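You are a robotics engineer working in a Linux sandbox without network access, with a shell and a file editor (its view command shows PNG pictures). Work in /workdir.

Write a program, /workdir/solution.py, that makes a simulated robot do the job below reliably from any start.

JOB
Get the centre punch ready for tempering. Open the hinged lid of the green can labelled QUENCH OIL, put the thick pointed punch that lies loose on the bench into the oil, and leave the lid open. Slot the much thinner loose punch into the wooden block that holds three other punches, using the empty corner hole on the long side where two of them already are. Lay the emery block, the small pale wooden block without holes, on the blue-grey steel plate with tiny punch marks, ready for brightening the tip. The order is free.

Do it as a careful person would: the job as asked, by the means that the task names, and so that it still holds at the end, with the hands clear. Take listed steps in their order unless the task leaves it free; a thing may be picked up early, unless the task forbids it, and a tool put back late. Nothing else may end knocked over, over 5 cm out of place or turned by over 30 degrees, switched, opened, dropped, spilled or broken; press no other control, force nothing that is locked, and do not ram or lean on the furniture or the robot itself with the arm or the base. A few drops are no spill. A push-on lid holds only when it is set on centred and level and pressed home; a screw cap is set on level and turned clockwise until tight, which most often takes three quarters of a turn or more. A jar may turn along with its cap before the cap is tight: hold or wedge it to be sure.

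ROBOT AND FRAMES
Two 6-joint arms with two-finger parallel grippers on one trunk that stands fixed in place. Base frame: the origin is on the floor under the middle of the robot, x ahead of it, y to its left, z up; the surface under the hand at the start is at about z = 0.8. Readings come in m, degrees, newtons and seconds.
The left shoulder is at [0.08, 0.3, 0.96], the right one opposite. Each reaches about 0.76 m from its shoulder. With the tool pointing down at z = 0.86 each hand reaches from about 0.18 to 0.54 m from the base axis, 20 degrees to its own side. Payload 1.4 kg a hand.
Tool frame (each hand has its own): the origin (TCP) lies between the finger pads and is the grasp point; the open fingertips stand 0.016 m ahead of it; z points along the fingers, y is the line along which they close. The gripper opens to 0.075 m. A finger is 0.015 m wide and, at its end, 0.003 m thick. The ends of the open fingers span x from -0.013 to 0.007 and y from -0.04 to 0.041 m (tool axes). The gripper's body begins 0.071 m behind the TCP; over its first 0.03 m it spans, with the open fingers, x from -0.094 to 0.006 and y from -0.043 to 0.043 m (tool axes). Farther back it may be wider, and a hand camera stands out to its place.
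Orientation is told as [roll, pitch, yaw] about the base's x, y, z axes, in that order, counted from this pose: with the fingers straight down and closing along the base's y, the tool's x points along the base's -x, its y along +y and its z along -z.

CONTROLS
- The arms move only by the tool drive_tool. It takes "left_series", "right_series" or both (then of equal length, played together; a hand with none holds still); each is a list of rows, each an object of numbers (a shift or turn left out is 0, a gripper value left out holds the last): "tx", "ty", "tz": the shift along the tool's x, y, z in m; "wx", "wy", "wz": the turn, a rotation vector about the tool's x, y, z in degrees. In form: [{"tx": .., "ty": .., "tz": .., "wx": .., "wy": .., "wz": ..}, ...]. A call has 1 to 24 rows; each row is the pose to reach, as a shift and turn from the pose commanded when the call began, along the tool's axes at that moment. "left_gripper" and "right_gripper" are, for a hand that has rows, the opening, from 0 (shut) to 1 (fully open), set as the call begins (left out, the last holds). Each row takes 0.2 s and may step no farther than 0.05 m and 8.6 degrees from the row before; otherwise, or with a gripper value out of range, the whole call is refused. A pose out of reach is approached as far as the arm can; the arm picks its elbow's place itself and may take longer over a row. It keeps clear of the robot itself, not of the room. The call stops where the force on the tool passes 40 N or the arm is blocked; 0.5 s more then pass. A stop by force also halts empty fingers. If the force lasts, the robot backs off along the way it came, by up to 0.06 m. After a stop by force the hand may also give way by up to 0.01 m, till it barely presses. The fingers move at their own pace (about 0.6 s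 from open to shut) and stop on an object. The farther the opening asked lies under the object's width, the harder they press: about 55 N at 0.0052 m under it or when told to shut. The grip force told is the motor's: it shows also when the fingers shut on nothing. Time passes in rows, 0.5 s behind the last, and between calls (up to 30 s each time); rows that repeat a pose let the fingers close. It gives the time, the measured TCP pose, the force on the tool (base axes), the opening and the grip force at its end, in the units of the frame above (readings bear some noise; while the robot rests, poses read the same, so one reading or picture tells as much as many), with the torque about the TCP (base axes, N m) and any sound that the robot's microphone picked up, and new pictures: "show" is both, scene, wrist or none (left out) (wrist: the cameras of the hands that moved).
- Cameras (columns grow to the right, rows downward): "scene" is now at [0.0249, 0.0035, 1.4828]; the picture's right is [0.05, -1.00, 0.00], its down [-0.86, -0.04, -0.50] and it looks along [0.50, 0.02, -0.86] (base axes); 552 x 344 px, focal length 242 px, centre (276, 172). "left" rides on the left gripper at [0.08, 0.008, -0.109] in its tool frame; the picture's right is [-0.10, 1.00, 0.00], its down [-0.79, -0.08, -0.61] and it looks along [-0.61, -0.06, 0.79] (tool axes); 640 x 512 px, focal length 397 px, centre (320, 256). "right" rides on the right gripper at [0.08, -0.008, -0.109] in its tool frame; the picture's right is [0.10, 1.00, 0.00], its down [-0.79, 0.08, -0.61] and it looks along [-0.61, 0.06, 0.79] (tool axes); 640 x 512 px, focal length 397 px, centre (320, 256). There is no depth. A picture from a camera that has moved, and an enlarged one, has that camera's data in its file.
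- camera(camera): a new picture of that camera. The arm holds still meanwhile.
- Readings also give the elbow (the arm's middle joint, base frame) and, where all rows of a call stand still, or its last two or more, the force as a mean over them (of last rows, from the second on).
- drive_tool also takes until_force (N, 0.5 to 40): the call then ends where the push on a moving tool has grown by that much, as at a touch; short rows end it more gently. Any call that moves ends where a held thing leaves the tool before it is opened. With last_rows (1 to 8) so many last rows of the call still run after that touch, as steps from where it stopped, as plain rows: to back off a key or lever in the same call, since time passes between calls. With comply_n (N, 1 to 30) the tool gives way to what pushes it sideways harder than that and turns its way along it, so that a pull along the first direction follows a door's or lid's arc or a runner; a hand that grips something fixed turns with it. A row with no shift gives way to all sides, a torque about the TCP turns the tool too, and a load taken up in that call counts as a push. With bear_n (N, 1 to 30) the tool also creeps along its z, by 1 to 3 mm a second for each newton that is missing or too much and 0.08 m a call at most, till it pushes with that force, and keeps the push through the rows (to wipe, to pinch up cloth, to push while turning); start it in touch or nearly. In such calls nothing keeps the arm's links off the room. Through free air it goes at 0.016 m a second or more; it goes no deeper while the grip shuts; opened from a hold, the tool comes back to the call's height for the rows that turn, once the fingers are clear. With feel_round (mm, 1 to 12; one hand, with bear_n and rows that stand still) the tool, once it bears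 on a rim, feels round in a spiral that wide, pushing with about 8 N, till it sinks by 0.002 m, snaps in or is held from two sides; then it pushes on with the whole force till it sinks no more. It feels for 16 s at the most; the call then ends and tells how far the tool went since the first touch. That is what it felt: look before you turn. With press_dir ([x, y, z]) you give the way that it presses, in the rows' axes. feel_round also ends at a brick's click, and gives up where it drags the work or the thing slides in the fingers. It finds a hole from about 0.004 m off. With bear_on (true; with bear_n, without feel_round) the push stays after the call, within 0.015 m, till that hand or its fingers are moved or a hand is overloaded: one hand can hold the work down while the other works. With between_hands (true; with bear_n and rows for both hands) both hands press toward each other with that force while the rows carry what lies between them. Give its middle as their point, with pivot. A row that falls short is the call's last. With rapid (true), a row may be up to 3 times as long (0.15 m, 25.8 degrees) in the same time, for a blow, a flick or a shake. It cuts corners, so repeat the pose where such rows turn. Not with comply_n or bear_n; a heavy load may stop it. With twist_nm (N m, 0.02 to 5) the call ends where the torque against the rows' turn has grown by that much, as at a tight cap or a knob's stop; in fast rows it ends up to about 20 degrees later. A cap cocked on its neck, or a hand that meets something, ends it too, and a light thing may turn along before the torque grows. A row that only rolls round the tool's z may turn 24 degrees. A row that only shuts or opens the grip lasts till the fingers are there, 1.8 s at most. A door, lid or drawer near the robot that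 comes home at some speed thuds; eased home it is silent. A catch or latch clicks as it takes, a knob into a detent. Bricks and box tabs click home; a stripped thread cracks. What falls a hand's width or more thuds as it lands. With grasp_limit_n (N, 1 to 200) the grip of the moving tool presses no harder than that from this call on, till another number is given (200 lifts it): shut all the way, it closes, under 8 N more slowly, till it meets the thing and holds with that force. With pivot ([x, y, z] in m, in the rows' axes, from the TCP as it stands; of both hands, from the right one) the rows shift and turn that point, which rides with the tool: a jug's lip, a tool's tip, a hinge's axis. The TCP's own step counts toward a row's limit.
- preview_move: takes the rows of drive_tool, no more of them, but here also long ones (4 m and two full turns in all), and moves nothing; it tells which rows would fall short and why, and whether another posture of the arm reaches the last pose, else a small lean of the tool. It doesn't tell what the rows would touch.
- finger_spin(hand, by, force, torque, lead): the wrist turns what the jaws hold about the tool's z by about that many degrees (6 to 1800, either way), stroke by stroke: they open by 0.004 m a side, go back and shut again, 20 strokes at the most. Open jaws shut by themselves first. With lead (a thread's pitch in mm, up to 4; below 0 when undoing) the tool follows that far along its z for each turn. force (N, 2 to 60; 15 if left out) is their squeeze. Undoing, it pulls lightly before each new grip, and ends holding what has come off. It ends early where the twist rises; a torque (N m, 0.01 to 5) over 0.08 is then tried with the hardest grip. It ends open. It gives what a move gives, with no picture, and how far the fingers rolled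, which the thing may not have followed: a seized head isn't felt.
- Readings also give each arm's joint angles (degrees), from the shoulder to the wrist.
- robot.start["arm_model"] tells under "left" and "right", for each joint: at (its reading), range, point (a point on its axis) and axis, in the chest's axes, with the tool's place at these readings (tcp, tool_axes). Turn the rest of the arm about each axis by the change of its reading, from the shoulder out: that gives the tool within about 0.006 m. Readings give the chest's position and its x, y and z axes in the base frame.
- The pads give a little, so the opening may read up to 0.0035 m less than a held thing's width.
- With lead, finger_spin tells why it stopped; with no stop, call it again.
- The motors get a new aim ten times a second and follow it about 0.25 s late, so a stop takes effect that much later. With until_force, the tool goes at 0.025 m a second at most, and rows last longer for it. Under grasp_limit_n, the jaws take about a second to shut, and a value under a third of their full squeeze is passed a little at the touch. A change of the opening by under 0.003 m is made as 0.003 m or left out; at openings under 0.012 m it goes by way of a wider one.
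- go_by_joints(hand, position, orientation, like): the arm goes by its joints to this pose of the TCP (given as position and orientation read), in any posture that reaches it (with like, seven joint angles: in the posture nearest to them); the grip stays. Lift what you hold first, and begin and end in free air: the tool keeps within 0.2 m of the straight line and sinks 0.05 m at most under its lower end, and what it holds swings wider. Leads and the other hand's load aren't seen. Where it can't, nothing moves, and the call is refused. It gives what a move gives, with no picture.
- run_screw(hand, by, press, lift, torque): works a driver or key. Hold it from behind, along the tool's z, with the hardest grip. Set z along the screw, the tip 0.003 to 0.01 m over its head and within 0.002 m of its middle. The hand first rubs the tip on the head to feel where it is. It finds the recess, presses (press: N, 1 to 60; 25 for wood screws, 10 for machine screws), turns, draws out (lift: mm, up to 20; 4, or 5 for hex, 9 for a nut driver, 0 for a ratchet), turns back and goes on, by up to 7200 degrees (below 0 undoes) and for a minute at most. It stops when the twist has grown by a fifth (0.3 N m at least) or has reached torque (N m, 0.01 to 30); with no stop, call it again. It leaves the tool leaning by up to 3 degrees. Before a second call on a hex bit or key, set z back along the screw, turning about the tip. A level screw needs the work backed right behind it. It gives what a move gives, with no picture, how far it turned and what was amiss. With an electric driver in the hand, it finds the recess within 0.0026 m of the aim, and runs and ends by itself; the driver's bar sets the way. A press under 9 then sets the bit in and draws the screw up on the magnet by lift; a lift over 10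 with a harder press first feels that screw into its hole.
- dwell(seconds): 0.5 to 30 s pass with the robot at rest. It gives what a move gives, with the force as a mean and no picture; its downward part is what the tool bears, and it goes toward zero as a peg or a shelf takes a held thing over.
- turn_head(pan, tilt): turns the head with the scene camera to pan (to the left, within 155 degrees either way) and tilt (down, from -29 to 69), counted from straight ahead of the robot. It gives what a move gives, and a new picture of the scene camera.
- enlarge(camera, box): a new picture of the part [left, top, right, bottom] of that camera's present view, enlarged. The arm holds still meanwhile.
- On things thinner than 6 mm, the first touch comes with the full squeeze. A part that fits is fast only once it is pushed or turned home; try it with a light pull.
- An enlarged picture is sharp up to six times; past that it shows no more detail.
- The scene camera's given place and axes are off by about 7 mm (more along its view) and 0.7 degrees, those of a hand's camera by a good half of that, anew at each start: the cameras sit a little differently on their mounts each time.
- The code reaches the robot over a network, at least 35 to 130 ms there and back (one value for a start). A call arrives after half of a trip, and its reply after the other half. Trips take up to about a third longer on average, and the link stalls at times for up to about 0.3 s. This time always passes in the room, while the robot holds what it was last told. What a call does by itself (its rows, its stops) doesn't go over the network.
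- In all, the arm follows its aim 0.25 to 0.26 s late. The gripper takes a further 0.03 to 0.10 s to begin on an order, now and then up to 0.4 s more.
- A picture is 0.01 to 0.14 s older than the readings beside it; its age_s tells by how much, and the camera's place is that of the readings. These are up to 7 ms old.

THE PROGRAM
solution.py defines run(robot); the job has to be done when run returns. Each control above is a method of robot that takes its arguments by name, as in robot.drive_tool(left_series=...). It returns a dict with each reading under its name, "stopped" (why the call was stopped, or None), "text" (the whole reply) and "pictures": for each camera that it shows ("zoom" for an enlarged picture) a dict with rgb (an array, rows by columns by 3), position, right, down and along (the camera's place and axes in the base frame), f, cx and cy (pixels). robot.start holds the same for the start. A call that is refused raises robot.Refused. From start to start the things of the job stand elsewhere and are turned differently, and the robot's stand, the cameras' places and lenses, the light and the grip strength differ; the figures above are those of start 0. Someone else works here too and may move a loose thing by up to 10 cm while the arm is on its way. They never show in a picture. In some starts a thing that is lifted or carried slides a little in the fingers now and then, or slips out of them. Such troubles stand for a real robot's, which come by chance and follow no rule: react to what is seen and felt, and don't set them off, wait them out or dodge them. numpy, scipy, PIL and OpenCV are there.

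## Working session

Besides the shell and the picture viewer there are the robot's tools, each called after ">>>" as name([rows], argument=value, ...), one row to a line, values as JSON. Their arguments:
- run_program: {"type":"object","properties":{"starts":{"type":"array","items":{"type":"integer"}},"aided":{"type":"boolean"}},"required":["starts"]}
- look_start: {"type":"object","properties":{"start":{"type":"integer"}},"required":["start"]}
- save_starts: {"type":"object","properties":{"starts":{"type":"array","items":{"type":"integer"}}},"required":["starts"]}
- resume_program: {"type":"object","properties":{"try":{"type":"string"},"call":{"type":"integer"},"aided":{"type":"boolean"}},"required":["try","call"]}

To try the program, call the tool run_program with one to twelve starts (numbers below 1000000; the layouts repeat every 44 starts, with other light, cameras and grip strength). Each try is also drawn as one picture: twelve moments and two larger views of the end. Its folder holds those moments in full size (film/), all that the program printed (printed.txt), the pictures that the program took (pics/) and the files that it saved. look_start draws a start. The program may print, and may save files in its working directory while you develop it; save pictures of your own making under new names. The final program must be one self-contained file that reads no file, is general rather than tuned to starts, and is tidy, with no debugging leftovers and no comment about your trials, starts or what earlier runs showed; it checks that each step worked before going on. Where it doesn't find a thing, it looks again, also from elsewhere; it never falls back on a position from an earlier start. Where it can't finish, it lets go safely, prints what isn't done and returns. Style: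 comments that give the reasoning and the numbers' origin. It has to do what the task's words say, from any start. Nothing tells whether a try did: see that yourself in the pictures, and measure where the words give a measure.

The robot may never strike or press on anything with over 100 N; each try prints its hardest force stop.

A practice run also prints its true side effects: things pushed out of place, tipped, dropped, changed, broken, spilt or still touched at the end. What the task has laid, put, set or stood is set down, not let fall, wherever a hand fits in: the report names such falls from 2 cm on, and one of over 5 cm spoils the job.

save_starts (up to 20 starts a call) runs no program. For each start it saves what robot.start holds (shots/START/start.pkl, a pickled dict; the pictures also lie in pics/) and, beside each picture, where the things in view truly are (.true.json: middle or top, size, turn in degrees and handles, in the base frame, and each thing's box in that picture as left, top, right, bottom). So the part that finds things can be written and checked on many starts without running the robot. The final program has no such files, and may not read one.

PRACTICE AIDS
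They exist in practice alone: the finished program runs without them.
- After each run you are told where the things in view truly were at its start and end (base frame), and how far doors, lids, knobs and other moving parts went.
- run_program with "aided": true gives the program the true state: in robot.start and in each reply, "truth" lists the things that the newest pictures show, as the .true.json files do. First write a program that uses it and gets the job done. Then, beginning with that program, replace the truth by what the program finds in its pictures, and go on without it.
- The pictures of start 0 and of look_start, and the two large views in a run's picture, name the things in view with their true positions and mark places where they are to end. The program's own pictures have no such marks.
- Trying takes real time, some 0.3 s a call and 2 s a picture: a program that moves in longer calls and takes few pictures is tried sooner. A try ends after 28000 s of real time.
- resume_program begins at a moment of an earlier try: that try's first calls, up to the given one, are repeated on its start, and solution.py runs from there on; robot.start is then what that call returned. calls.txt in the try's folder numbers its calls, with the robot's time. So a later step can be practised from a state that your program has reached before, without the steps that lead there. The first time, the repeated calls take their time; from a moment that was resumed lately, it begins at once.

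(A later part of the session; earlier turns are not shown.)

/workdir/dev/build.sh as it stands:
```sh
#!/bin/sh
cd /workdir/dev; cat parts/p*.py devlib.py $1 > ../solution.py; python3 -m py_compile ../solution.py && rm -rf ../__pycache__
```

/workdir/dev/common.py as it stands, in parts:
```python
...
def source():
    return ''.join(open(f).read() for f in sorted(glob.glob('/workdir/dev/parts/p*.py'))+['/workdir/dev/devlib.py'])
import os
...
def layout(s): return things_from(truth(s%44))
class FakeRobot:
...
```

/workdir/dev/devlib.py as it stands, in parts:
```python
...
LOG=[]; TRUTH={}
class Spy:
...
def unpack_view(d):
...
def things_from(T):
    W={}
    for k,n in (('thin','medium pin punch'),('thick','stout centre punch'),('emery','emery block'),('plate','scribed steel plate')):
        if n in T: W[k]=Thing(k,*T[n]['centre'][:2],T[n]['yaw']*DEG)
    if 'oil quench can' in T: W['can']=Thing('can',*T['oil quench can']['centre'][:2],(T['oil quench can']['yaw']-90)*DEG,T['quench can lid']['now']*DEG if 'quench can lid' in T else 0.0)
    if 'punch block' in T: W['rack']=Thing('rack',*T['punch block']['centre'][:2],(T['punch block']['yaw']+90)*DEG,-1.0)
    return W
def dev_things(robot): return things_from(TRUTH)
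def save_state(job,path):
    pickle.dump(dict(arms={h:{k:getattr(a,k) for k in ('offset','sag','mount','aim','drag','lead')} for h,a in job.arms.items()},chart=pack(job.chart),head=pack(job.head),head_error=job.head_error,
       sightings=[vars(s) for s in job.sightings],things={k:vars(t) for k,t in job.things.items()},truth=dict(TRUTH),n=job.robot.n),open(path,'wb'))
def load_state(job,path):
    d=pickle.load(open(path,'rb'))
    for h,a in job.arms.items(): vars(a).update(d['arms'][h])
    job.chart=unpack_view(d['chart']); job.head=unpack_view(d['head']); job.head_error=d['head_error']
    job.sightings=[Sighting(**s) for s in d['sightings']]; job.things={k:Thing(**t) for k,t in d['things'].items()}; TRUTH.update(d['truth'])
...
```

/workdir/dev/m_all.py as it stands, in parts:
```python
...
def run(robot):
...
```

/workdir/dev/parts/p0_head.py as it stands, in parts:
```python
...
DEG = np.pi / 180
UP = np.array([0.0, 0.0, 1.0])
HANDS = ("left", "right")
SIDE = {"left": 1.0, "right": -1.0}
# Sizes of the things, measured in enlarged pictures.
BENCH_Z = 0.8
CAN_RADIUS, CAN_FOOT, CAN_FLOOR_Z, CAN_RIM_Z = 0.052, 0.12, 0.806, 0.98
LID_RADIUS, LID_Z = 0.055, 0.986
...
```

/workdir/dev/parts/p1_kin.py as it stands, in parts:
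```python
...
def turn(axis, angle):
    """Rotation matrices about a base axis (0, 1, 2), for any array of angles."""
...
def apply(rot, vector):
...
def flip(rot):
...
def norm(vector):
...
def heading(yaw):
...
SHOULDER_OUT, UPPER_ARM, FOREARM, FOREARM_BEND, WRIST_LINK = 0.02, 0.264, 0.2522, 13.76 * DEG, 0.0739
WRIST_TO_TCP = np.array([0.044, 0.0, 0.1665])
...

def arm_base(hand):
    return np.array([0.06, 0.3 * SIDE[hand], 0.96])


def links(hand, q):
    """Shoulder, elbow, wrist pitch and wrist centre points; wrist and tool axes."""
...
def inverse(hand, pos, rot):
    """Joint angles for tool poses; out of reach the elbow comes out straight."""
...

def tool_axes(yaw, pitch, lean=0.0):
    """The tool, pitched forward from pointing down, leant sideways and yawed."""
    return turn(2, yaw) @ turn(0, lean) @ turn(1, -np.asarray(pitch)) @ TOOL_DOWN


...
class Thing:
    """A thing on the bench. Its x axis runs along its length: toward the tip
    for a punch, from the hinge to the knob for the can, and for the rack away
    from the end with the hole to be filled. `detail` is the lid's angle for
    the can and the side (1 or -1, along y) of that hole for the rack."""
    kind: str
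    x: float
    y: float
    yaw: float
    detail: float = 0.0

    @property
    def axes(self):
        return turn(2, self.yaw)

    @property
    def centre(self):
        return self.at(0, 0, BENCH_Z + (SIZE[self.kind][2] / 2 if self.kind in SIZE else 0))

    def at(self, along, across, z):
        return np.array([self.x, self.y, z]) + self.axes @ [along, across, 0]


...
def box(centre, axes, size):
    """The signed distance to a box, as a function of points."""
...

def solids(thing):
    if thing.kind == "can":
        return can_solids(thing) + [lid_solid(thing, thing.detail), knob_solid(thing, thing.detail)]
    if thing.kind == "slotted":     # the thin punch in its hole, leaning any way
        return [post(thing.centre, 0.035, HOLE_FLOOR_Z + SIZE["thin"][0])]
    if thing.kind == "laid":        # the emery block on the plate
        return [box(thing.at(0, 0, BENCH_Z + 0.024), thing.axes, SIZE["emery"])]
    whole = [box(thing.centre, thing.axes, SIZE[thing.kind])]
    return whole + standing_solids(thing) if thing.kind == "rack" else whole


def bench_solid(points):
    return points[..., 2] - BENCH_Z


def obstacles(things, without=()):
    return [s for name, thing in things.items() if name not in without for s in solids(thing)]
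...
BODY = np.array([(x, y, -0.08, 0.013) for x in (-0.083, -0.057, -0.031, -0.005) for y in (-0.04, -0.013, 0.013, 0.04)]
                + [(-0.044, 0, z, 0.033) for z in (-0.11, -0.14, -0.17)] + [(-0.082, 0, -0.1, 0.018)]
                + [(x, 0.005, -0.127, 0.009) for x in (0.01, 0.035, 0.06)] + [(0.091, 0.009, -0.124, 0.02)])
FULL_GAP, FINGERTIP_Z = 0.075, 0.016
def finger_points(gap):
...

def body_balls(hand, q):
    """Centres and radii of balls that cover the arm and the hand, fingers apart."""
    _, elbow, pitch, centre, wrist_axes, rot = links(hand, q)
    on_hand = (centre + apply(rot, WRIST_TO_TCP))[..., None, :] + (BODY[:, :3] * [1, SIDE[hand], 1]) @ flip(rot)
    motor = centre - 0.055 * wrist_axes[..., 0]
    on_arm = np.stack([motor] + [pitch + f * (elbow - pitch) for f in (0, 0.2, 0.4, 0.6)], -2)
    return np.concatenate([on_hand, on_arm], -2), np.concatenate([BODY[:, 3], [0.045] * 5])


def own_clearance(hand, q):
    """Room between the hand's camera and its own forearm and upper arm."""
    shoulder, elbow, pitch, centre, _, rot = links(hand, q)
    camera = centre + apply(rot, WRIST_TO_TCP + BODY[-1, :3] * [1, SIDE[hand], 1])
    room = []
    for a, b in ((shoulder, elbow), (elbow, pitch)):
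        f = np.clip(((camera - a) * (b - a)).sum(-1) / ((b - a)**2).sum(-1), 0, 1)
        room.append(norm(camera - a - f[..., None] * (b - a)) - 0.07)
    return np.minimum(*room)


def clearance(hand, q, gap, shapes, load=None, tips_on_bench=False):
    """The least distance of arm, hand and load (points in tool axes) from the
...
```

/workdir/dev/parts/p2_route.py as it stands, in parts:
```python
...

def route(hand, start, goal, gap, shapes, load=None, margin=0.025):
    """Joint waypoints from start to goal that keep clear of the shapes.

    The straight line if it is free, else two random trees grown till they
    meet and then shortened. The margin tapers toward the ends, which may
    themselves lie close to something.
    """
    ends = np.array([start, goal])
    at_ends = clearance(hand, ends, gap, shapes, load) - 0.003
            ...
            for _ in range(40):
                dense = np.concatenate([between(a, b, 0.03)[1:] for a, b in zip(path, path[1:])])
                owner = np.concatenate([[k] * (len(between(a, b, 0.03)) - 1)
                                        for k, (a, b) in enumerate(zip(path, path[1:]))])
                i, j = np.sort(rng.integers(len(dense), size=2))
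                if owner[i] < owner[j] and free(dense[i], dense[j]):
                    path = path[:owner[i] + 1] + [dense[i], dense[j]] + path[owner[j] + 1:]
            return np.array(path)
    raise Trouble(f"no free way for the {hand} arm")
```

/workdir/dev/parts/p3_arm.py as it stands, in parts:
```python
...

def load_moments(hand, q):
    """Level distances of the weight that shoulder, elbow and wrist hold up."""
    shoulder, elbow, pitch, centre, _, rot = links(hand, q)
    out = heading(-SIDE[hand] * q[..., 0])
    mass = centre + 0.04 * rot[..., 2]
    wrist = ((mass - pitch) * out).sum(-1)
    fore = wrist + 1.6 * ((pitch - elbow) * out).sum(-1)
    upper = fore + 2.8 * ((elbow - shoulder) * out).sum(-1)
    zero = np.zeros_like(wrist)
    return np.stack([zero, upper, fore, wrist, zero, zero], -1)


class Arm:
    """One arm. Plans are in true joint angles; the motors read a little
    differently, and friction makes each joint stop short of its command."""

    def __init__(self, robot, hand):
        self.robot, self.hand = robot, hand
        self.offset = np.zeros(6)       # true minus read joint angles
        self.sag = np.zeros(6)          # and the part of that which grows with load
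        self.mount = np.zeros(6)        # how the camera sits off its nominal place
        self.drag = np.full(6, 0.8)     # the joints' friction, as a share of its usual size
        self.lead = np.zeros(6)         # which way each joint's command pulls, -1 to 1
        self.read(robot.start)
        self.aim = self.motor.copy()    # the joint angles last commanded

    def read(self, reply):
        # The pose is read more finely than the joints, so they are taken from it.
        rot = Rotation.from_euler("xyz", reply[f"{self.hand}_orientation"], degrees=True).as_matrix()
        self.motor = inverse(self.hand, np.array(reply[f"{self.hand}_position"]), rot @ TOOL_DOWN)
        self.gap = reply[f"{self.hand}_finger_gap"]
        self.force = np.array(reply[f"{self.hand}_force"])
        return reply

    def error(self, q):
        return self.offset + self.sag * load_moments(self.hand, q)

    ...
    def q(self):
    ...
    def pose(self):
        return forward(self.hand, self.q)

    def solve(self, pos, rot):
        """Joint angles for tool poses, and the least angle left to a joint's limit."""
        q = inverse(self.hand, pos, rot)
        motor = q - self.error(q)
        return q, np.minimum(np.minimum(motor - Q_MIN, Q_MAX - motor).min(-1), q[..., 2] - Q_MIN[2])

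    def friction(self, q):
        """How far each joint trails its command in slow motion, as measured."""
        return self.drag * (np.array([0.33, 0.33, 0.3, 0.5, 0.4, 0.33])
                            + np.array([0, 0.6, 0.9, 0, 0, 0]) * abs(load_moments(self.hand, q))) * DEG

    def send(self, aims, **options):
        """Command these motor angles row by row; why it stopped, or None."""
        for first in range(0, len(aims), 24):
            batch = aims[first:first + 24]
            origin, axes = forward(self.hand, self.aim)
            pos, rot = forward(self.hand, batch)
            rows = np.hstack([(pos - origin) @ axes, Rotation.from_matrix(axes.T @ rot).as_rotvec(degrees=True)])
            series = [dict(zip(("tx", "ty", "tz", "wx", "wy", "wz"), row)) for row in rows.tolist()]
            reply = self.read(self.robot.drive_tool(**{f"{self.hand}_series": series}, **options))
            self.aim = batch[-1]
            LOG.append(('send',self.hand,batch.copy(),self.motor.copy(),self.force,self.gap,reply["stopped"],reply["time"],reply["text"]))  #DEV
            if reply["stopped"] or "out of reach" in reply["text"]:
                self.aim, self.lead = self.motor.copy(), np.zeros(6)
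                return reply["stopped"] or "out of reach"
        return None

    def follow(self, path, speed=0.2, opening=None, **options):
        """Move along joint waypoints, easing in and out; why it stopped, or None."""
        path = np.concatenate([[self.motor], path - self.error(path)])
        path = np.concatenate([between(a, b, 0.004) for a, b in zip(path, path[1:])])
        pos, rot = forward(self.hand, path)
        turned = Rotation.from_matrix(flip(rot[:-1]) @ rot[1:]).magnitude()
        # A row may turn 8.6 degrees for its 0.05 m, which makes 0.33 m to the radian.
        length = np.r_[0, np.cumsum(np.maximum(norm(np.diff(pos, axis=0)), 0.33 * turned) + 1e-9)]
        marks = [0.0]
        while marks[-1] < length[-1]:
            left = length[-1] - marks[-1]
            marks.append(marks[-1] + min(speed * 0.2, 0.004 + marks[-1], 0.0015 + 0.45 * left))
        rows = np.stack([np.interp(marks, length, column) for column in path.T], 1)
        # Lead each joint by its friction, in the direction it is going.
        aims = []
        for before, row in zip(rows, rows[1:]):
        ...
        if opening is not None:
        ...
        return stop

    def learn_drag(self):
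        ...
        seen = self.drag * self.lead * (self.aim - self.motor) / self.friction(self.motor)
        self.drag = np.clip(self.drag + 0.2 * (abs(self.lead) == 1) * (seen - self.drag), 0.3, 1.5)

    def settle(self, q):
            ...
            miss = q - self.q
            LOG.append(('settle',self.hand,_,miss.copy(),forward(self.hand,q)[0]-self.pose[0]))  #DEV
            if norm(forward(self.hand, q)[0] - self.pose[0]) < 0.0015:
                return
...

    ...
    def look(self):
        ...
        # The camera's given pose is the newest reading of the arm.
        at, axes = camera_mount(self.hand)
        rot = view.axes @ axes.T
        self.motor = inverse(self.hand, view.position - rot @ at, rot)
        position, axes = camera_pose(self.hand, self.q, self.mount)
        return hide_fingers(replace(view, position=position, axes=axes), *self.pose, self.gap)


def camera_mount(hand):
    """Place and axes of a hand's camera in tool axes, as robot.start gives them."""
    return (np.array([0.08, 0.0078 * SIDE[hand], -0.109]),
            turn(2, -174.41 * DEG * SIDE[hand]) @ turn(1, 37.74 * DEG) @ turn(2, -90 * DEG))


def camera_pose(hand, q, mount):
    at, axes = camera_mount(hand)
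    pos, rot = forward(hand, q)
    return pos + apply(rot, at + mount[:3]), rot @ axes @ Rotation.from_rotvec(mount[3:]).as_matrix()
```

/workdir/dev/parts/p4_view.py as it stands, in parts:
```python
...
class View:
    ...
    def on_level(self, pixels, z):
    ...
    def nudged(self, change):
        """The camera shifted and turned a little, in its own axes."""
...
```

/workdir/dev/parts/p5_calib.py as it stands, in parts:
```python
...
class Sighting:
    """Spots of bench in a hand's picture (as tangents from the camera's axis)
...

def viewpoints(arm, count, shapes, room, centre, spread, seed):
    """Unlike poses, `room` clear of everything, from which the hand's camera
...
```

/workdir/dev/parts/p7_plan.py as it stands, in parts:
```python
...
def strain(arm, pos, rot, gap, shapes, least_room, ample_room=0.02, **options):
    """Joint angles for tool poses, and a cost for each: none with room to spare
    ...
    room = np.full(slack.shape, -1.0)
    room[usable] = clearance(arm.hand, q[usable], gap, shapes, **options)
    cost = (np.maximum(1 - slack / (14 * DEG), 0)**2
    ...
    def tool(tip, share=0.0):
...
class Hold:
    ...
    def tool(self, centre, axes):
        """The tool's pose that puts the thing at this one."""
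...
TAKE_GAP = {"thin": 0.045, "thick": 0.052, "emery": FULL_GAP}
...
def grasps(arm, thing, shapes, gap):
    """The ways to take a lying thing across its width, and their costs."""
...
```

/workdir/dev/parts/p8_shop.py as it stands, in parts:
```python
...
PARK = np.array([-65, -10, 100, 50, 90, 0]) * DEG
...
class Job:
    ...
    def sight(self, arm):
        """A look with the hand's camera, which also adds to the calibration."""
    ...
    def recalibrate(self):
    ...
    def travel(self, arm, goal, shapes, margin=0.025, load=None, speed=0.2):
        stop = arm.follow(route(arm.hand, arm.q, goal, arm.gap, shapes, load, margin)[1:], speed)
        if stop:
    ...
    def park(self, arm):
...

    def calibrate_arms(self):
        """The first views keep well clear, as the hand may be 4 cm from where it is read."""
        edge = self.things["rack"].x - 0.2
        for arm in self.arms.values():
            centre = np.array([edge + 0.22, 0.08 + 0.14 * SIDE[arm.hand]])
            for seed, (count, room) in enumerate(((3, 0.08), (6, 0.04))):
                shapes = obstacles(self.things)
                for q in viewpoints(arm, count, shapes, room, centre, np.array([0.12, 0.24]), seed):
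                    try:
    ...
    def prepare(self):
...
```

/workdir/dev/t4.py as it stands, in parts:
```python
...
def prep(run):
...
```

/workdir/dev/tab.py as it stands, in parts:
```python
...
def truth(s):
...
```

```bash
cd /workdir/dev; cat > t17.py <<'E'
from common import *
import types
m=types.ModuleType('sol_all'); m.View=View; sys.modules['sol_all']=m
def data(run):
    if run.startswith('010'):
        S,obs,T=pickle.load(open(f'/workdir/runs/{run}/prep.pkl','rb')); out=[]
        for h,mo,v,px,spx in obs:
            at,ax=camera_mount(h); R=v.axes@ax.T; k=np.linspace(0,len(px)-1,30).astype(int)
            out.append(Sighting(h,inverse(h,v.position-R@at,R),(px[k]-v.centre)/v.f,spx[k]))
        return S,out
    d=pickle.load(open(f'/workdir/runs/{run}/state.pkl','rb')); return unpack_view(d['chart']),[Sighting(**s) for s in d['sightings']]
def moments(h,q,com=(0.0,0,0.07)):
    M=load_moments(h,q).copy()
    sh,el,pi,ce,wa,rot=links(h,q); c=apply(rot,com); side=SIDE[h]
    tq=np.cross(c,-UP)
    M[:,4]=-side*(tq*wa[...,0]).sum(-1)
    M[:,5]=-side*(np.cross(apply(rot,[0.02,0,0]),-UP)*rot[...,2]).sum(-1)
    return M
def fit(run,opt):
    head,S=data(run)
    G={h:[np.array([getattr(s,k) for s in S if s.hand==h]) for k in ('motor','tangents','chart_pixels')] for h in HANDS}
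    M={h:moments(h,G[h][0]) for h in HANDS}
    us=np.array([0,0.5,1.8,1.7,0,0])*DEG
    asp=np.r_[[0.003]*3,[0.3*DEG]*3,[4*DEG]*6,np.array([0,0.6,1.2,2,8*('g4' in opt),20*('g5' in opt)])*DEG,
       np.r_[[0.005]*3,[0.7*DEG]*3]*('armbase' in opt),np.array([0,1,1,1,1,1])*0.3*DEG*('lash' in opt),0.005*('wf' in opt)]
    na=len(asp)
    n=[len(G[h][0]) for h in HANDS]; cuts=np.cumsum([7,6,na+6*n[0],na+6*n[1]])
    hs=np.r_[[0.005]*3,[0.5*DEG]*3,0.01*('hf' in opt)]; bs=np.r_[[0.01]*3,[1*DEG]*3]*('base' in opt)
    def res(x):
        a,b,l,r,_=np.split(x,cuts); ch=head.nudged(a*hs); ch.f=head.f*(1+a[6]*hs[6]); out=[x]; b=b*bs
        for h,p in zip(HANDS,(l,r)):
            m,t,px=G[h]; mo,of,sg,ab,la,wf=np.split(p[:na]*asp,[6,12,18,24,30])
            pos,ax=camera_pose(h,m+of+(us+sg)*M[h]+la*np.tanh(M[h]/0.004)+p[na:].reshape(-1,6)*0.2*DEG,mo)
            for bb,c0 in ((ab,arm_base(h)),(b,np.array([0,0,0.96]))):
                Rb=Rotation.from_rotvec(bb[3:]).as_matrix(); pos=(pos-c0)@Rb.T+c0+bb[:3]; ax=Rb@ax
            loc=(ch.on_level(px,BENCH_Z)-pos[:,None])@ax
            out.append(((loc[...,:2]/loc[...,2:]*(1+wf)-t)*397/0.7).ravel())
        return np.concatenate(out)
    r=least_squares(res,np.zeros(cuts[-1]),max_nfev=10); x=r.x
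    ev=r.cost+0.5*np.linalg.slogdet(r.jac.T@r.jac)[1]
    st=np.concatenate([p[na:].reshape(-1,6) for p in np.split(x,cuts)[2:4]]).std(0)*0.2
    P=[p[:na]*asp for p in np.split(x,cuts)[2:4]]
    return ev,st,x[7:13]*bs*np.array([1e3]*3+[57.3]*3),x[6]*hs[6],P
if __name__=='__main__':
  for opt in sys.argv[1:]:
    R=[fit(run,opt.split(',')) for run in ('010_start0','010_start16','012_start0','014_start24')]
    print(opt,np.round([r[0] for r in R]),'stray',np.mean([r[1] for r in R],0).round(2))
    if 'base' in opt.split(','): print('   base',[r[2].round(1).tolist() for r in R])
    if 'hf' in opt: print('   hf',[round(r[3],4) for r in R])
    if 'g4' in opt: print('   g',[(p[16:18]/DEG).round(1).tolist() for r in R for p in r[4]])
    if 'lash' in opt: print('   lash',np.array([(p[24:30]/DEG).round(2) for r in R[:2] for p in r[4]]))
E
python3 t17.py none base armbase hf wf g4,g5 lash base,g4,g5 base,lash,g4,g5
```

```text
none [677. 667. 403. 429.] stray [0.11 0.13 0.07 0.07 0.23 0.12]
base [655. 655. 384. 409.] stray [0.1  0.08 0.05 0.06 0.11 0.08]
   base [[3.4, 5.3, -0.9, -0.1, -0.9, 0.1], [2.1, 1.3, -4.5, 0.0, -0.8, 0.2], [3.4, 5.7, -2.9, -0.1, -0.9, -0.0], [-8.3, -2.8, 0.2, -0.1, -0.7, -1.1]]
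armbase [648. 657. 381. 411.] stray [0.1  0.05 0.03 0.05 0.09 0.06]
hf [678. 667. 403. 431.] stray [0.11 0.13 0.07 0.07 0.22 0.12]
   hf [np.float64(-0.0005), np.float64(-0.0028), np.float64(-0.0039), np.float64(0.0004)]
wf [679. 670. 405. 431.] stray [0.11 0.13 0.07 0.07 0.23 0.12]
g4,g5 [678. 666. 401. 422.] stray [0.11 0.13 0.07 0.07 0.19 0.12]
   g [[-2.0, 7.1], [-5.7, 3.2], [-7.7, 14.5], [-2.0, -1.5], [-5.5, 2.8], [-6.7, -6.6], [-12.3, -2.9], [-3.6, -0.2]]
lash [683. 668. 404. 419.] stray [0.11 0.13 0.07 0.07 0.18 0.11]
   lash [[-0.   -0.   -0.    0.14 -0.05  0.06]
 [ 0.    0.   -0.    0.02 -0.04  0.01]
 [ 0.   -0.   -0.    0.08 -0.19  0.14]
 [-0.   -0.   -0.    0.09  0.01 -0.03]]
base,g4,g5 [651. 656. 382. 411.] stray [0.1  0.07 0.05 0.05 0.07 0.07]
   base [[3.7, 5.1, -1.3, -0.2, -1.2, 0.0], [2.3, 1.3, -4.5, 0.0, -0.9, 0.2], [3.7, 5.6, -3.3, -0.1, -1.2, -0.0], [-8.1, -2.8, 0.3, -0.1, -0.9, -1.1]]
   g [[11.9, 5.9], [4.5, 3.0], [3.1, 11.0], [5.6, -0.5], [9.8, 9.1], [4.0, -2.3], [1.6, 0.0], [5.7, 2.7]]
base,lash,g4,g5 [653. 659. 385. 414.] stray [0.1  0.06 0.05 0.05 0.06 0.06]
   base [[3.8, 5.0, -1.4, -0.2, -1.3, 0.0], [2.3, 1.3, -4.5, 0.0, -1.0, 0.2], [3.8, 5.5, -3.2, -0.1, -1.3, -0.0], [-8.1, -2.8, 0.4, -0.1, -0.9, -1.1]]
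   g [[6.5, 0.3], [-1.5, 3.6], [1.6, 1.9], [0.0, 1.4], [7.2, 1.6], [0.0, 0.1], [2.4, 1.7], [1.9, 0.0]]
   lash [[-0.    0.   -0.    0.12  0.16  0.05]
 [-0.    0.01 -0.    0.02  0.16 -0.01]
 [-0.    0.   -0.    0.07  0.05  0.09]
 [-0.    0.   -0.    0.09  0.14 -0.02]]
```

```bash
cd /workdir/dev; cat > t18.py <<'E'
from t17 import *
for opt in ('armbase','armbase,g4'):
  for run in ('010_start0','010_start16','012_start0','014_start24'):
    ev,st,b,hf,P=fit(run,opt.split(','))
    print(opt,run,round(ev),*[((p[18:24]*np.array([1e3]*3+[57.3]*3)).round(1),(p[13:17]/DEG).round(1)) for p in P])
E
python3 t18.py | sed 's/array//g'
```

```text
armbase 010_start0 648 (([ 1. ,  1.7, -0.1,  0.2, -0.5, -0. ]), ([-0. , -0.1,  0. ,  0. ])) (([ 1.6,  2.7, -1.3, -0.4, -1.2,  0. ]), ([-0.3,  0.1,  0.3, -0. ]))
armbase 010_start16 657 (([-0.1,  1.3, -2.3,  0. , -0.8,  0. ]), ([-0. ,  0. ,  0.6, -0. ])) (([ 1.8, -0.4, -2.7, -0. , -0.7, -0. ]), ([-0. ,  0.1,  0.8, -0. ]))
armbase 012_start0 381 (([ 1.3,  1.7, -2.2,  0.1, -0.6, -0. ]), ([ 0. ,  0. , -0.4,  0. ])) (([ 1.1,  2.9, -2.2, -0.3, -1.2,  0. ]), ([-0.1, -0. ,  0.1,  0. ]))
armbase 014_start24 411 (([ 1.3, -2.6, -1.3, -0.1, -0.8,  0. ]), ([-0.1, -0.1, -0.1, -0. ])) (([-8.4, -0.3,  1.3,  0.1, -0.5,  0. ]), ([ 0. , -0. , -0.2, -0. ]))
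armbase,g4 010_start0 648 (([ 1.2,  1.8, -0.1,  0.1, -0.7, -0. ]), ([-0. , -0.1,  0. ,  4.7])) (([ 1.6,  2.6, -1.1, -0.3, -1.4,  0. ]), ([-0.3,  0.1,  0.3,  5. ]))
armbase,g4 010_start16 657 (([ 0. ,  1.3, -2.2, -0. , -0.9,  0. ]), ([-0. ,  0. ,  0.6,  2.8])) (([ 1.9, -0.4, -2.6,  0.1, -1. , -0. ]), ([-0. ,  0.1,  0.9,  6.1]))
armbase,g4 012_start0 382 (([ 1.3,  1.8, -1.9,  0.1, -0.7, -0. ]), ([ 0. ,  0.1, -0.3,  2.6])) (([ 1.2,  2.8, -2.2, -0.3, -1.3,  0. ]), ([-0.1, -0. ,  0.1,  4.7]))
armbase,g4 014_start24 411 (([ 1.3, -2.6, -1.2, -0.1, -0.8,  0. ]), ([-0.1, -0. , -0.1,  0.7])) (([-8.3, -0.3,  1.5,  0.1, -0.7,  0. ]), ([ 0. , -0. , -0.2,  4.1]))
```

```bash
cd /workdir/dev; python3 - <<'E'
from common import *
R={}
for s in range(44):
    T=truth(s); r=np.array(T['punch block']['centre'][:2])
    for n,t in T.items():
        if 'centre' in t: R.setdefault(n,[]).append(np.r_[np.array(t['centre'][:2])-r,t.get('foot_top_z',[0,t['centre'][2]])[1]])
for n,v in R.items():
    v=np.array(v); print(n,len(v),v.min(0),v.max(0))
E
python3 - <<'E'
p='/workdir/dev/parts/p1_kin.py'; s=open(p).read()
old=s[s.index('def arm_base'):s.index('def tool_axes(')]
s=s.replace(old,'''class Chain:
    """An arm's geometry; `stance` shifts and tilts its base from the nominal place."""

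    def __init__(self, hand, stance=(0,) * 6):
        self.side = SIDE[hand]
        self.base = np.array([0.06, 0.3 * self.side, 0.96]) + stance[:3]
        self.tilt = Rotation.from_rotvec(stance[3:]).as_matrix()

    def links(self, q):
        """Shoulder, elbow, wrist pitch and wrist centre points; wrist and tool axes."""
        plane = self.tilt @ turn(2, -self.side * q[..., 0])
        shoulder = self.base + SHOULDER_OUT * plane[..., 0]
        elbow = shoulder + UPPER_ARM * (plane @ turn(1, q[..., 1]))[..., 2]
        pitch = elbow + FOREARM * (plane @ turn(1, q[..., 1] + q[..., 2] - FOREARM_BEND))[..., 2]
        wrist_axes = plane @ turn(1, q[..., 1:4].sum(-1))
        centre = pitch + WRIST_LINK * wrist_axes[..., 2]
        rot = wrist_axes @ turn(0, -self.side * (q[..., 4] - np.pi / 2)) @ turn(2, -self.side * q[..., 5])
        return shoulder, elbow, pitch, centre, wrist_axes, rot

    def forward(self, q):
        *_, centre, _, rot = self.links(q)
        return centre + apply(rot, WRIST_TO_TCP), rot

    def inverse(self, pos, rot):
        """Joint angles for tool poses; out of reach the elbow comes out straight."""
        centre = (pos - apply(rot, WRIST_TO_TCP) - self.base) @ self.tilt
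        azimuth = np.arctan2(centre[..., 1], centre[..., 0])
        local = turn(2, -azimuth) @ self.tilt.T @ rot
        swing = np.arcsin(np.clip(-local[..., 1, 2], -1, 1))
        pitch = np.arctan2(local[..., 0, 2], local[..., 2, 2]) % (2 * np.pi)
        roll = np.arctan2(local[..., 1, 0], local[..., 1, 1])
        out = norm(centre[..., :2]) - SHOULDER_OUT - WRIST_LINK * np.sin(pitch)
        up = centre[..., 2] - WRIST_LINK * np.cos(pitch)
        bend = np.arccos(np.clip((out**2 + up**2 - UPPER_ARM**2 - FOREARM**2) / (2 * UPPER_ARM * FOREARM), -1, 1))
        lift = np.arctan2(out, up) - np.arctan2(FOREARM * np.sin(bend), UPPER_ARM + FOREARM * np.cos(bend))
        elbow = bend + FOREARM_BEND
        return np.stack([-self.side * azimuth, lift, elbow, pitch - lift - elbow,
                         np.pi / 2 - self.side * swing, -self.side * roll], -1)

    def moments(self, q):
        """For each joint, the lever of the weight that it holds up, in the hand's weights."""
        shoulder, elbow, pitch, centre, wrist_axes, rot = self.links(q)
        out = heading(-self.side * q[..., 0])
        wrist = ((centre + 0.04 * rot[..., 2] - pitch) * out).sum(-1)
        fore = wrist + 1.6 * ((pitch - elbow) * out).sum(-1)
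        upper = fore + 2.8 * ((elbow - shoulder) * out).sum(-1)
        swing = 0.07 * self.side * (np.cross(rot[..., 2], UP) * wrist_axes[..., 0]).sum(-1)
        return np.stack([0 * wrist, upper, fore, wrist, swing, 0 * wrist], -1)


''')
old=s[s.index('def body_balls'):]
s=s.replace(old,'''def clearance(chain, q, gap, shapes, load=None, tips_on_bench=False):
    """The least distance of arm, hand and load (points in tool axes) from the
    shapes and the bench. `tips_on_bench` lets fingertips and load reach the bench."""
    shoulder, elbow, pitch, centre, wrist_axes, rot = chain.links(q)
    sharp = finger_points(gap)
    exempt = np.flatnonzero(sharp[:, 2] > -0.01)
    if load is not None:
        exempt = np.r_[exempt, len(sharp) + np.arange(len(load))]
        sharp = np.concatenate([sharp, load])
    on_hand = centre[..., None, :] + (np.concatenate([sharp, BODY[:, :3] * [1, chain.side, 1]]) + WRIST_TO_TCP) @ flip(rot)
    # The wrist's motor and the forearm, as balls of 0.045 m.
    on_arm = np.stack([centre - 0.055 * wrist_axes[..., 0]] + [pitch + f * (elbow - pitch) for f in (0, 0.2, 0.4, 0.6)], -2)
    points = np.concatenate([on_hand, on_arm], -2)
    room = points[..., 2] - BENCH_Z
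    if tips_on_bench:
        room[..., exempt] = 1.0
    for shape in shapes:
        room = np.minimum(room, shape(points))
    room = (room - np.r_[np.zeros(len(sharp)), BODY[:, 3], [0.045] * 5]).min(-1)
    # The hand's camera can also meet its own arm.
    camera = on_hand[..., -1, :]
    for a, b in ((shoulder, elbow), (elbow, pitch)):
        share = np.clip(((camera - a) * (b - a)).sum(-1) / ((b - a)**2).sum(-1), 0, 1)
        room = np.minimum(room, norm(camera - a - share[..., None] * (b - a)) - 0.07)
    return room


''')
s=s.replace('''def bench_solid(points):
    return points[..., 2] - BENCH_Z


''','')
open(p,'w').write(s)

p='/workdir/dev/parts/p2_route.py'; s=open(p).read()
s=s.replace('route(hand,','route(chain,').replace('clearance(hand,','clearance(chain,').replace('f"no free way for the {hand} arm"','"no free way for the arm"')
open(p,'w').write(s)

p='/workdir/dev/parts/p3_arm.py'; s=open(p).read()
s=s.replace(s[s.index('def load_moments'):s.index('class Arm')],'')
s=s.replace('''        self.offset = np.zeros(6) ''','''        self.nominal = Chain(hand)      # the arm as the robot reckons it
        self.chain = Chain(hand)        # and as it truly stands
        self.offset = np.zeros(6) ''')
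s=s.replace('self.motor = inverse(self.hand, ','self.motor = self.nominal.inverse(').replace('load_moments(self.hand, q)','self.nominal.moments(q)')
s=s.replace('forward(self.hand, self.q)','self.chain.forward(self.q)').replace('q = inverse(self.hand, pos, rot)','q = self.chain.inverse(pos, rot)')
s=s.replace('forward(self.hand,q)','self.chain.forward(q)').replace('forward(self.hand, q)','self.chain.forward(q)').replace('forward(self.hand, ','self.nominal.forward(')
s=s.replace('''        for first in range(0, len(aims), 24):''','''        # Steps are split to stay under the 0.05 m and 8.6 degrees that a row may take.
        ends = np.concatenate([[self.aim], aims])
        splits = (self.strides(ends) / 0.045).astype(int) + 1
        aims = np.concatenate([np.linspace(a, b, n + 1)[1:] for a, b, n in zip(ends, ends[1:], splits)])
        for first in range(0, len(aims), 24):''')
s=s.replace('''    def send(self''','''    def strides(self, path):
        """The steps' lengths. A row may turn 8.6 degrees for its 0.05 m, so a radian counts as 0.33 m."""
        pos, rot = self.nominal.forward(path)
        return np.maximum(norm(np.diff(pos, axis=0)), 0.33 * Rotation.from_matrix(flip(rot[:-1]) @ rot[1:]).magnitude())

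    def send(self''')
s=s.replace(s[s.index('        pos, rot = self.nominal.forward(path)\n        turned'):s.index('        marks = [0.0]')],'        length = np.r_[0, np.cumsum(self.strides(path) + 1e-9)]\n')
s=s.replace('at, axes = camera_mount(self.hand)','at, axes = camera_mount(self.chain.side)').replace('camera_pose(self.hand, self.q','camera_pose(self.chain, self.q')
s=s.replace('def camera_mount(hand)','def camera_mount(side)').replace('0.0078 * SIDE[hand]','0.0078 * side').replace('DEG * SIDE[hand]','DEG * side')
s=s.replace('''def camera_pose(hand, q, mount):
    at, axes = camera_mount(hand)
    pos, rot = forward(hand, q)''','''def camera_pose(chain, q, mount):
    at, axes = camera_mount(chain.side)
    pos, rot = chain.forward(q)''')
s=s.replace('self.drag = np.full(6, 0.8)     #','self.drag = np.ones(6)          #')
s=s.replace('''(np.array([0.33, 0.33, 0.3, 0.5, 0.4, 0.33])
                            + np.array([0, 0.6, 0.9, 0, 0, 0])''','''(np.array([0.26, 0.22, 0.15, 0.22, 0.27, 0.33])
                            + np.array([0, 0.4, 0.45, 0, 0, 0])''').replace('0.3, 1.5)','0.4, 2.2)')
open(p,'w').write(s)

p='/workdir/dev/parts/p5_calib.py'; s=open(p).read()
old=s[s.index('def calibrate'):s.index('def viewpoints')]
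s=s.replace(old,'''# An arm's errors, as usual value and spread: its camera's mount (as stated),
# its base's stance, the joints' offsets and their sag under load (as measured).
ARM_ERRORS = np.array([[0] * 6 + [0, 0, 0, 0, -0.9 * DEG, 0] + [0] * 6 + [0, 0.4 * DEG, 1.8 * DEG, 1.6 * DEG, 4 * DEG, 0],
                       [0.003] * 3 + [0.3 * DEG] * 3 + [0.004, 0.004, 0.003, 0.4 * DEG, 0.4 * DEG, 0]
                       + [4 * DEG] * 6 + [0, 0.4 * DEG, 0.6 * DEG, 1.2 * DEG, 3 * DEG, 0]])
HEAD_SPREAD = np.array([0.006] * 3 + [0.6 * DEG] * 3)
# Beyond these a sighting may be off by this much in each joint, and a spot by 0.7 px.
STRAY, SPOT_SPREAD = 0.1 * DEG, 0.7 / 397


def calibrate(chart, arms, sightings):
    """Fit the arms' errors to the sightings, and return the head camera's.
    Each unknown is counted in its own spread, which makes it its own misfit."""
    groups = {}
    for hand in HANDS:
        own = [s for s in sightings if s.hand == hand]
        if own:
            motor = np.array([s.motor for s in own])
            groups[hand] = (motor, Chain(hand).moments(motor), np.array([s.tangents for s in own]),
                            np.array([s.chart_pixels for s in own]))
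    cuts = np.cumsum([6] + [24 + 6 * len(group[0]) for group in groups.values()])

    def per_arm(x):
        for hand, part in zip(groups, np.split(x, cuts)[1:]):
            mount, stance, offset, sag = np.split(ARM_ERRORS[0] + ARM_ERRORS[1] * part[:24], 4)
            yield hand, mount, Chain(hand, stance), offset, sag, STRAY * part[24:].reshape(-1, 6)

    def misfit(x):
        head, out = chart.nudged(HEAD_SPREAD * x[:6]), [x]
        for hand, mount, chain, offset, sag, stray in per_arm(x):
            motor, moments, tangents, chart_pixels = groups[hand]
            position, axes = camera_pose(chain, motor + offset + sag * moments + stray, mount)
            local = (head.on_level(chart_pixels, BENCH_Z) - position[:, None]) @ axes
            out.append((local[..., :2] / local[..., 2:] - tangents).ravel() / SPOT_SPREAD)
        return np.concatenate(out)

    # First plainly, then so that a false sighting cannot pull the rest along.
    x = least_squares(misfit, np.zeros(cuts[-1]), max_nfev=8).x
    x = least_squares(misfit, x, loss="cauchy", f_scale=3, max_nfev=8).x
    for hand, *errors, _ in per_arm(x):
        arm = arms[hand]
        arm.mount, arm.chain, arm.offset, arm.sag = errors
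    LOG.append(('calib',x.copy(),cuts,list(groups)))  #DEV
    return HEAD_SPREAD * x[:6]


''')
s=s.replace('clearance(arm.hand,','clearance(arm.chain,')
open(p,'w').write(s)
p='/workdir/dev/parts/p7_plan.py'; s=open(p).read()
s=s.replace('clearance(arm.hand,','clearance(arm.chain,'); open(p,'w').write(s)
p='/workdir/dev/parts/p8_shop.py'; s=open(p).read()
s=s.replace('route(arm.hand,','route(arm.chain,'); open(p,'w').write(s)
p='/workdir/dev/devlib.py'; s=open(p).read()
s=s.replace("""{k:getattr(a,k) for k in ('offset','sag','mount','aim','drag','lead')}""","""dict({k:getattr(a,k) for k in ('offset','sag','mount','aim','drag','lead')},ch=vars(a.chain))""")
s=s.replace("vars(a).update(d['arms'][h])","vars(a).update(d['arms'][h]); vars(a.chain).update(a.ch)")
open(p,'w').write(s)
E
grep -n "forward(\|inverse(\|load_moments" parts/p3_arm.py | head -30
```

```text
quench can lid 44 [-0.108 -0.293  0.986] [ 0.164 -0.124  0.986]
stout centre punch 44 [-0.168 -0.447  0.822] [ 0.017 -0.223  0.822]
oil quench can 44 [-0.106 -0.293  0.98 ] [ 0.165 -0.124  0.98 ]
medium pin punch 44 [-0.183 -0.212  0.814] [-0.04   0.036  0.814]
emery block 44 [-0.172 -0.566  0.823] [ 0.081 -0.357  0.823]
scribed steel plate 44 [ 0.052 -0.5    0.812] [ 0.206 -0.239  0.812]
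medium flat-nosed punch 41 [ 0.    -0.021  0.942] [ 0.    -0.021  0.942]
punch block 44 [0.   0.   0.86] [0.   0.   0.86]
short flat-nosed punch 40 [ 0.042 -0.021  0.932] [ 0.042 -0.021  0.932]
long flat-nosed punch 40 [0.042 0.021 0.962] [0.042 0.021 0.962]
punch drawer 43 [-0.01   0.179  0.692] [-0.01   0.179  0.692]
abrasives drawer 44 [-0.01  -0.39   0.692] [-0.01  -0.39   0.692]
wire brush 41 [0.237 0.099 0.832] [0.237 0.099 0.832]
forge gas knob 36 [ 0.257 -0.598  0.835] [ 0.257 -0.598  0.835]
rusty steel plate 15 [ 0.23  -0.845  0.81 ] [ 0.23  -0.845  0.81 ]
spark button 5 [ 0.255 -0.66   0.833] [ 0.255 -0.66   0.833]
felt wax pad 2 [0.1   0.43  0.813] [0.1   0.43  0.813]
beeswax tin 16 [0.17  0.34  0.822] [0.17  0.34  0.822]
forge door 1 [ 0.328 -0.655  0.982] [ 0.328 -0.655  0.982]
rubbing stone 1 [ 0.35  -0.103  0.811] [ 0.35  -0.103  0.811]
22:        self.motor = self.nominal.inverse(np.array(reply[f"{self.hand}_position"]), rot @ TOOL_DOWN)
36:        return self.chain.forward(self.q)
40:        q = self.chain.inverse(pos, rot)
51:        pos, rot = self.nominal.forward(path)
62:            origin, axes = self.nominal.forward(self.aim)
63:            pos, rot = self.nominal.forward(batch)
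104:            LOG.append(('settle',self.hand,_,miss.copy(),self.chain.forward(q)[0]-self.pose[0]))  #DEV
105:            if norm(self.chain.forward(q)[0] - self.pose[0]) < 0.0015:
125:        pos, rot = self.nominal.forward(self.motor)
146:        self.motor = self.nominal.inverse(view.position - rot @ at, rot)
159:    pos, rot = chain.forward(q)
```

```bash
cd /workdir/dev; python3 - <<'E'
p='/workdir/dev/parts/p1_kin.py'; s=open(p).read()
s=s.replace('''def solids(thing):
''','''def solids(thing):
    if thing.kind == "bench":
        # Forge, pot and grinder stand at the back; vice, tins and anvil to the sides.
        return [box(thing.at(WORK_DEPTH + 0.5, 0, 1.0), thing.axes, (1.0, 3.0, 0.6))] + [
            box(thing.at(0.3, side * (thing.detail + 0.5), BENCH_Z), thing.axes, (0.9, 1.0, 0.3)) for side in (1, -1)]
''')
s=s.replace('''    the can and the side (1 or -1, along y) of that hole for the rack."""''','''    the can and the side (1 or -1, along y) of that hole for the rack. The bench
    is told by the middle of its front edge and half the width that is in use."""''')
open(p,'w').write(s)
p='/workdir/dev/parts/p0_head.py'; s=open(p).read()
s=s.replace('BENCH_Z = 0.8\n','BENCH_Z, WORK_DEPTH = 0.8, 0.445          # behind this depth stands the tall gear\n')
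open(p,'w').write(s)
p='/workdir/dev/parts/p8_shop.py'; s=open(p).read()
s=s.replace('''        edge = self.things["rack"].x - 0.2
        for arm in self.arms.values():
            centre = np.array([edge + 0.22, 0.08 + 0.14 * SIDE[arm.hand]])
''','''        bench = self.things["bench"]
        for arm in self.arms.values():
            centre = bench.at(0.25, 0.1 * SIDE[arm.hand], BENCH_Z)
''').replace("np.array([0.12, 0.24]), seed","np.array([0.17, 0.27]), seed").replace("(6, 0.04)","(7, 0.04)")
open(p,'w').write(s)
p='/workdir/dev/devlib.py'; s=open(p).read()
s=s.replace("    return W\n","""    if 'rack' in W:
        ys=[t.y for t in W.values()]; W['bench']=Thing('bench',W['rack'].x-0.2,(min(ys)+max(ys))/2,0.0,(max(ys)-min(ys))/2+0.27)
    return W
""")
open(p,'w').write(s)
E
cat > m_data.py <<'E'
def run(robot):
    robot=Spy(robot); job=Job(robot)
    try:
        job.prepare(); save_state(job,'state.pkl'); print('calls',robot.n,len(job.sightings),(job.head_error*[1e3,1e3,1e3,57,57,57]).round(1))
        for kind in ('emery','thin','thick'):
            th=job.things[kind]; opts=[]
            for a in job.arms.values():
                h,c=grasps(a,th,obstacles(job.things,[kind]),TAKE_GAP[kind])
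                if len(c): opts.append((c.min(),h[c.argmin()],a))
            if not opts: continue
            c,hold,arm=min(opts,key=lambda o:o[0]); pos,rot=hold.tool(th.centre,th.axes)
            q,c=strain(arm,pos+np.array([0.1,0.08,0.06])[:,None]*UP+0.03*rot[:,0],np.tile(rot,(3,1,1)),FULL_GAP,obstacles(job.things),0.02)
            if np.isfinite(c).any():
                job.travel(arm,q[c.argmin()],obstacles(job.things)); job.sight(arm); job.park(arm)
        job.recalibrate(); save_state(job,'state.pkl')
    finally:
        pickle.dump(LOG,open('log.pkl','wb'))
E
./build.sh m_data.py; cat > t8.py <<'E'
from common import *
for s in (2,10,17,32,14,26):
    W=layout(s); sh=obstacles(W)
    for h in HANDS:
        a=Arm(FakeRobot(s),h); a.motor=PARK.copy(); n=[]
        t=time.time()
        for seed,(c,room) in enumerate(((3,0.08),(7,0.04))):
            V=viewpoints(a,c,sh,room,W['bench'].at(0.25,0.1*SIDE[h],0.8),np.array([0.17,0.27]),seed)
            for q in V:
                try: r=route(a.chain,a.q,q,FULL_GAP,sh,None,0.8*room); a.motor=q; n.append(len(r))
                except Trouble: n.append(0)
        print(s,h,n,round(time.time()-t,1),clearance(a.chain,PARK,FULL_GAP,sh).round(3))
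E
python3 t8.py
```

```text
2 left [2, 8, 11, 2, 2, 10, 2, 2, 2, 2] 0.3 0.094
2 right [8, 2, 8, 2, 2, 2, 2, 2, 2, 2] 0.2 0.094
10 left [10, 2, 9, 2, 2, 2, 2, 2, 2, 2] 0.3 0.094
10 right [9, 6, 2, 2, 2, 2, 2, 2, 2, 2] 0.3 0.094
17 left [2, 12, 2, 2, 8, 2, 2, 2, 8, 2] 0.4 0.094
17 right [12, 2, 9, 2, 2, 2, 2, 2, 2, 2] 0.2 0.094
32 left [2, 16, 6, 9, 2, 2, 8, 2, 2, 2] 0.7 0.094
32 right [2, 9, 2, 2, 2, 2, 2, 9, 2, 2] 0.2 0.094
14 left [2, 2, 9, 2, 2, 2, 2, 2, 2, 2] 0.3 0.094
14 right [10, 2, 9, 2, 2, 2, 2, 2, 2, 2] 0.3 0.094
26 left [2, 8, 2, 2, 2, 2, 2, 2, 2, 11] 0.3 0.094
26 right [2, 2, 12, 2, 2, 2, 2, 2, 2, 2] 0.2 0.094
```

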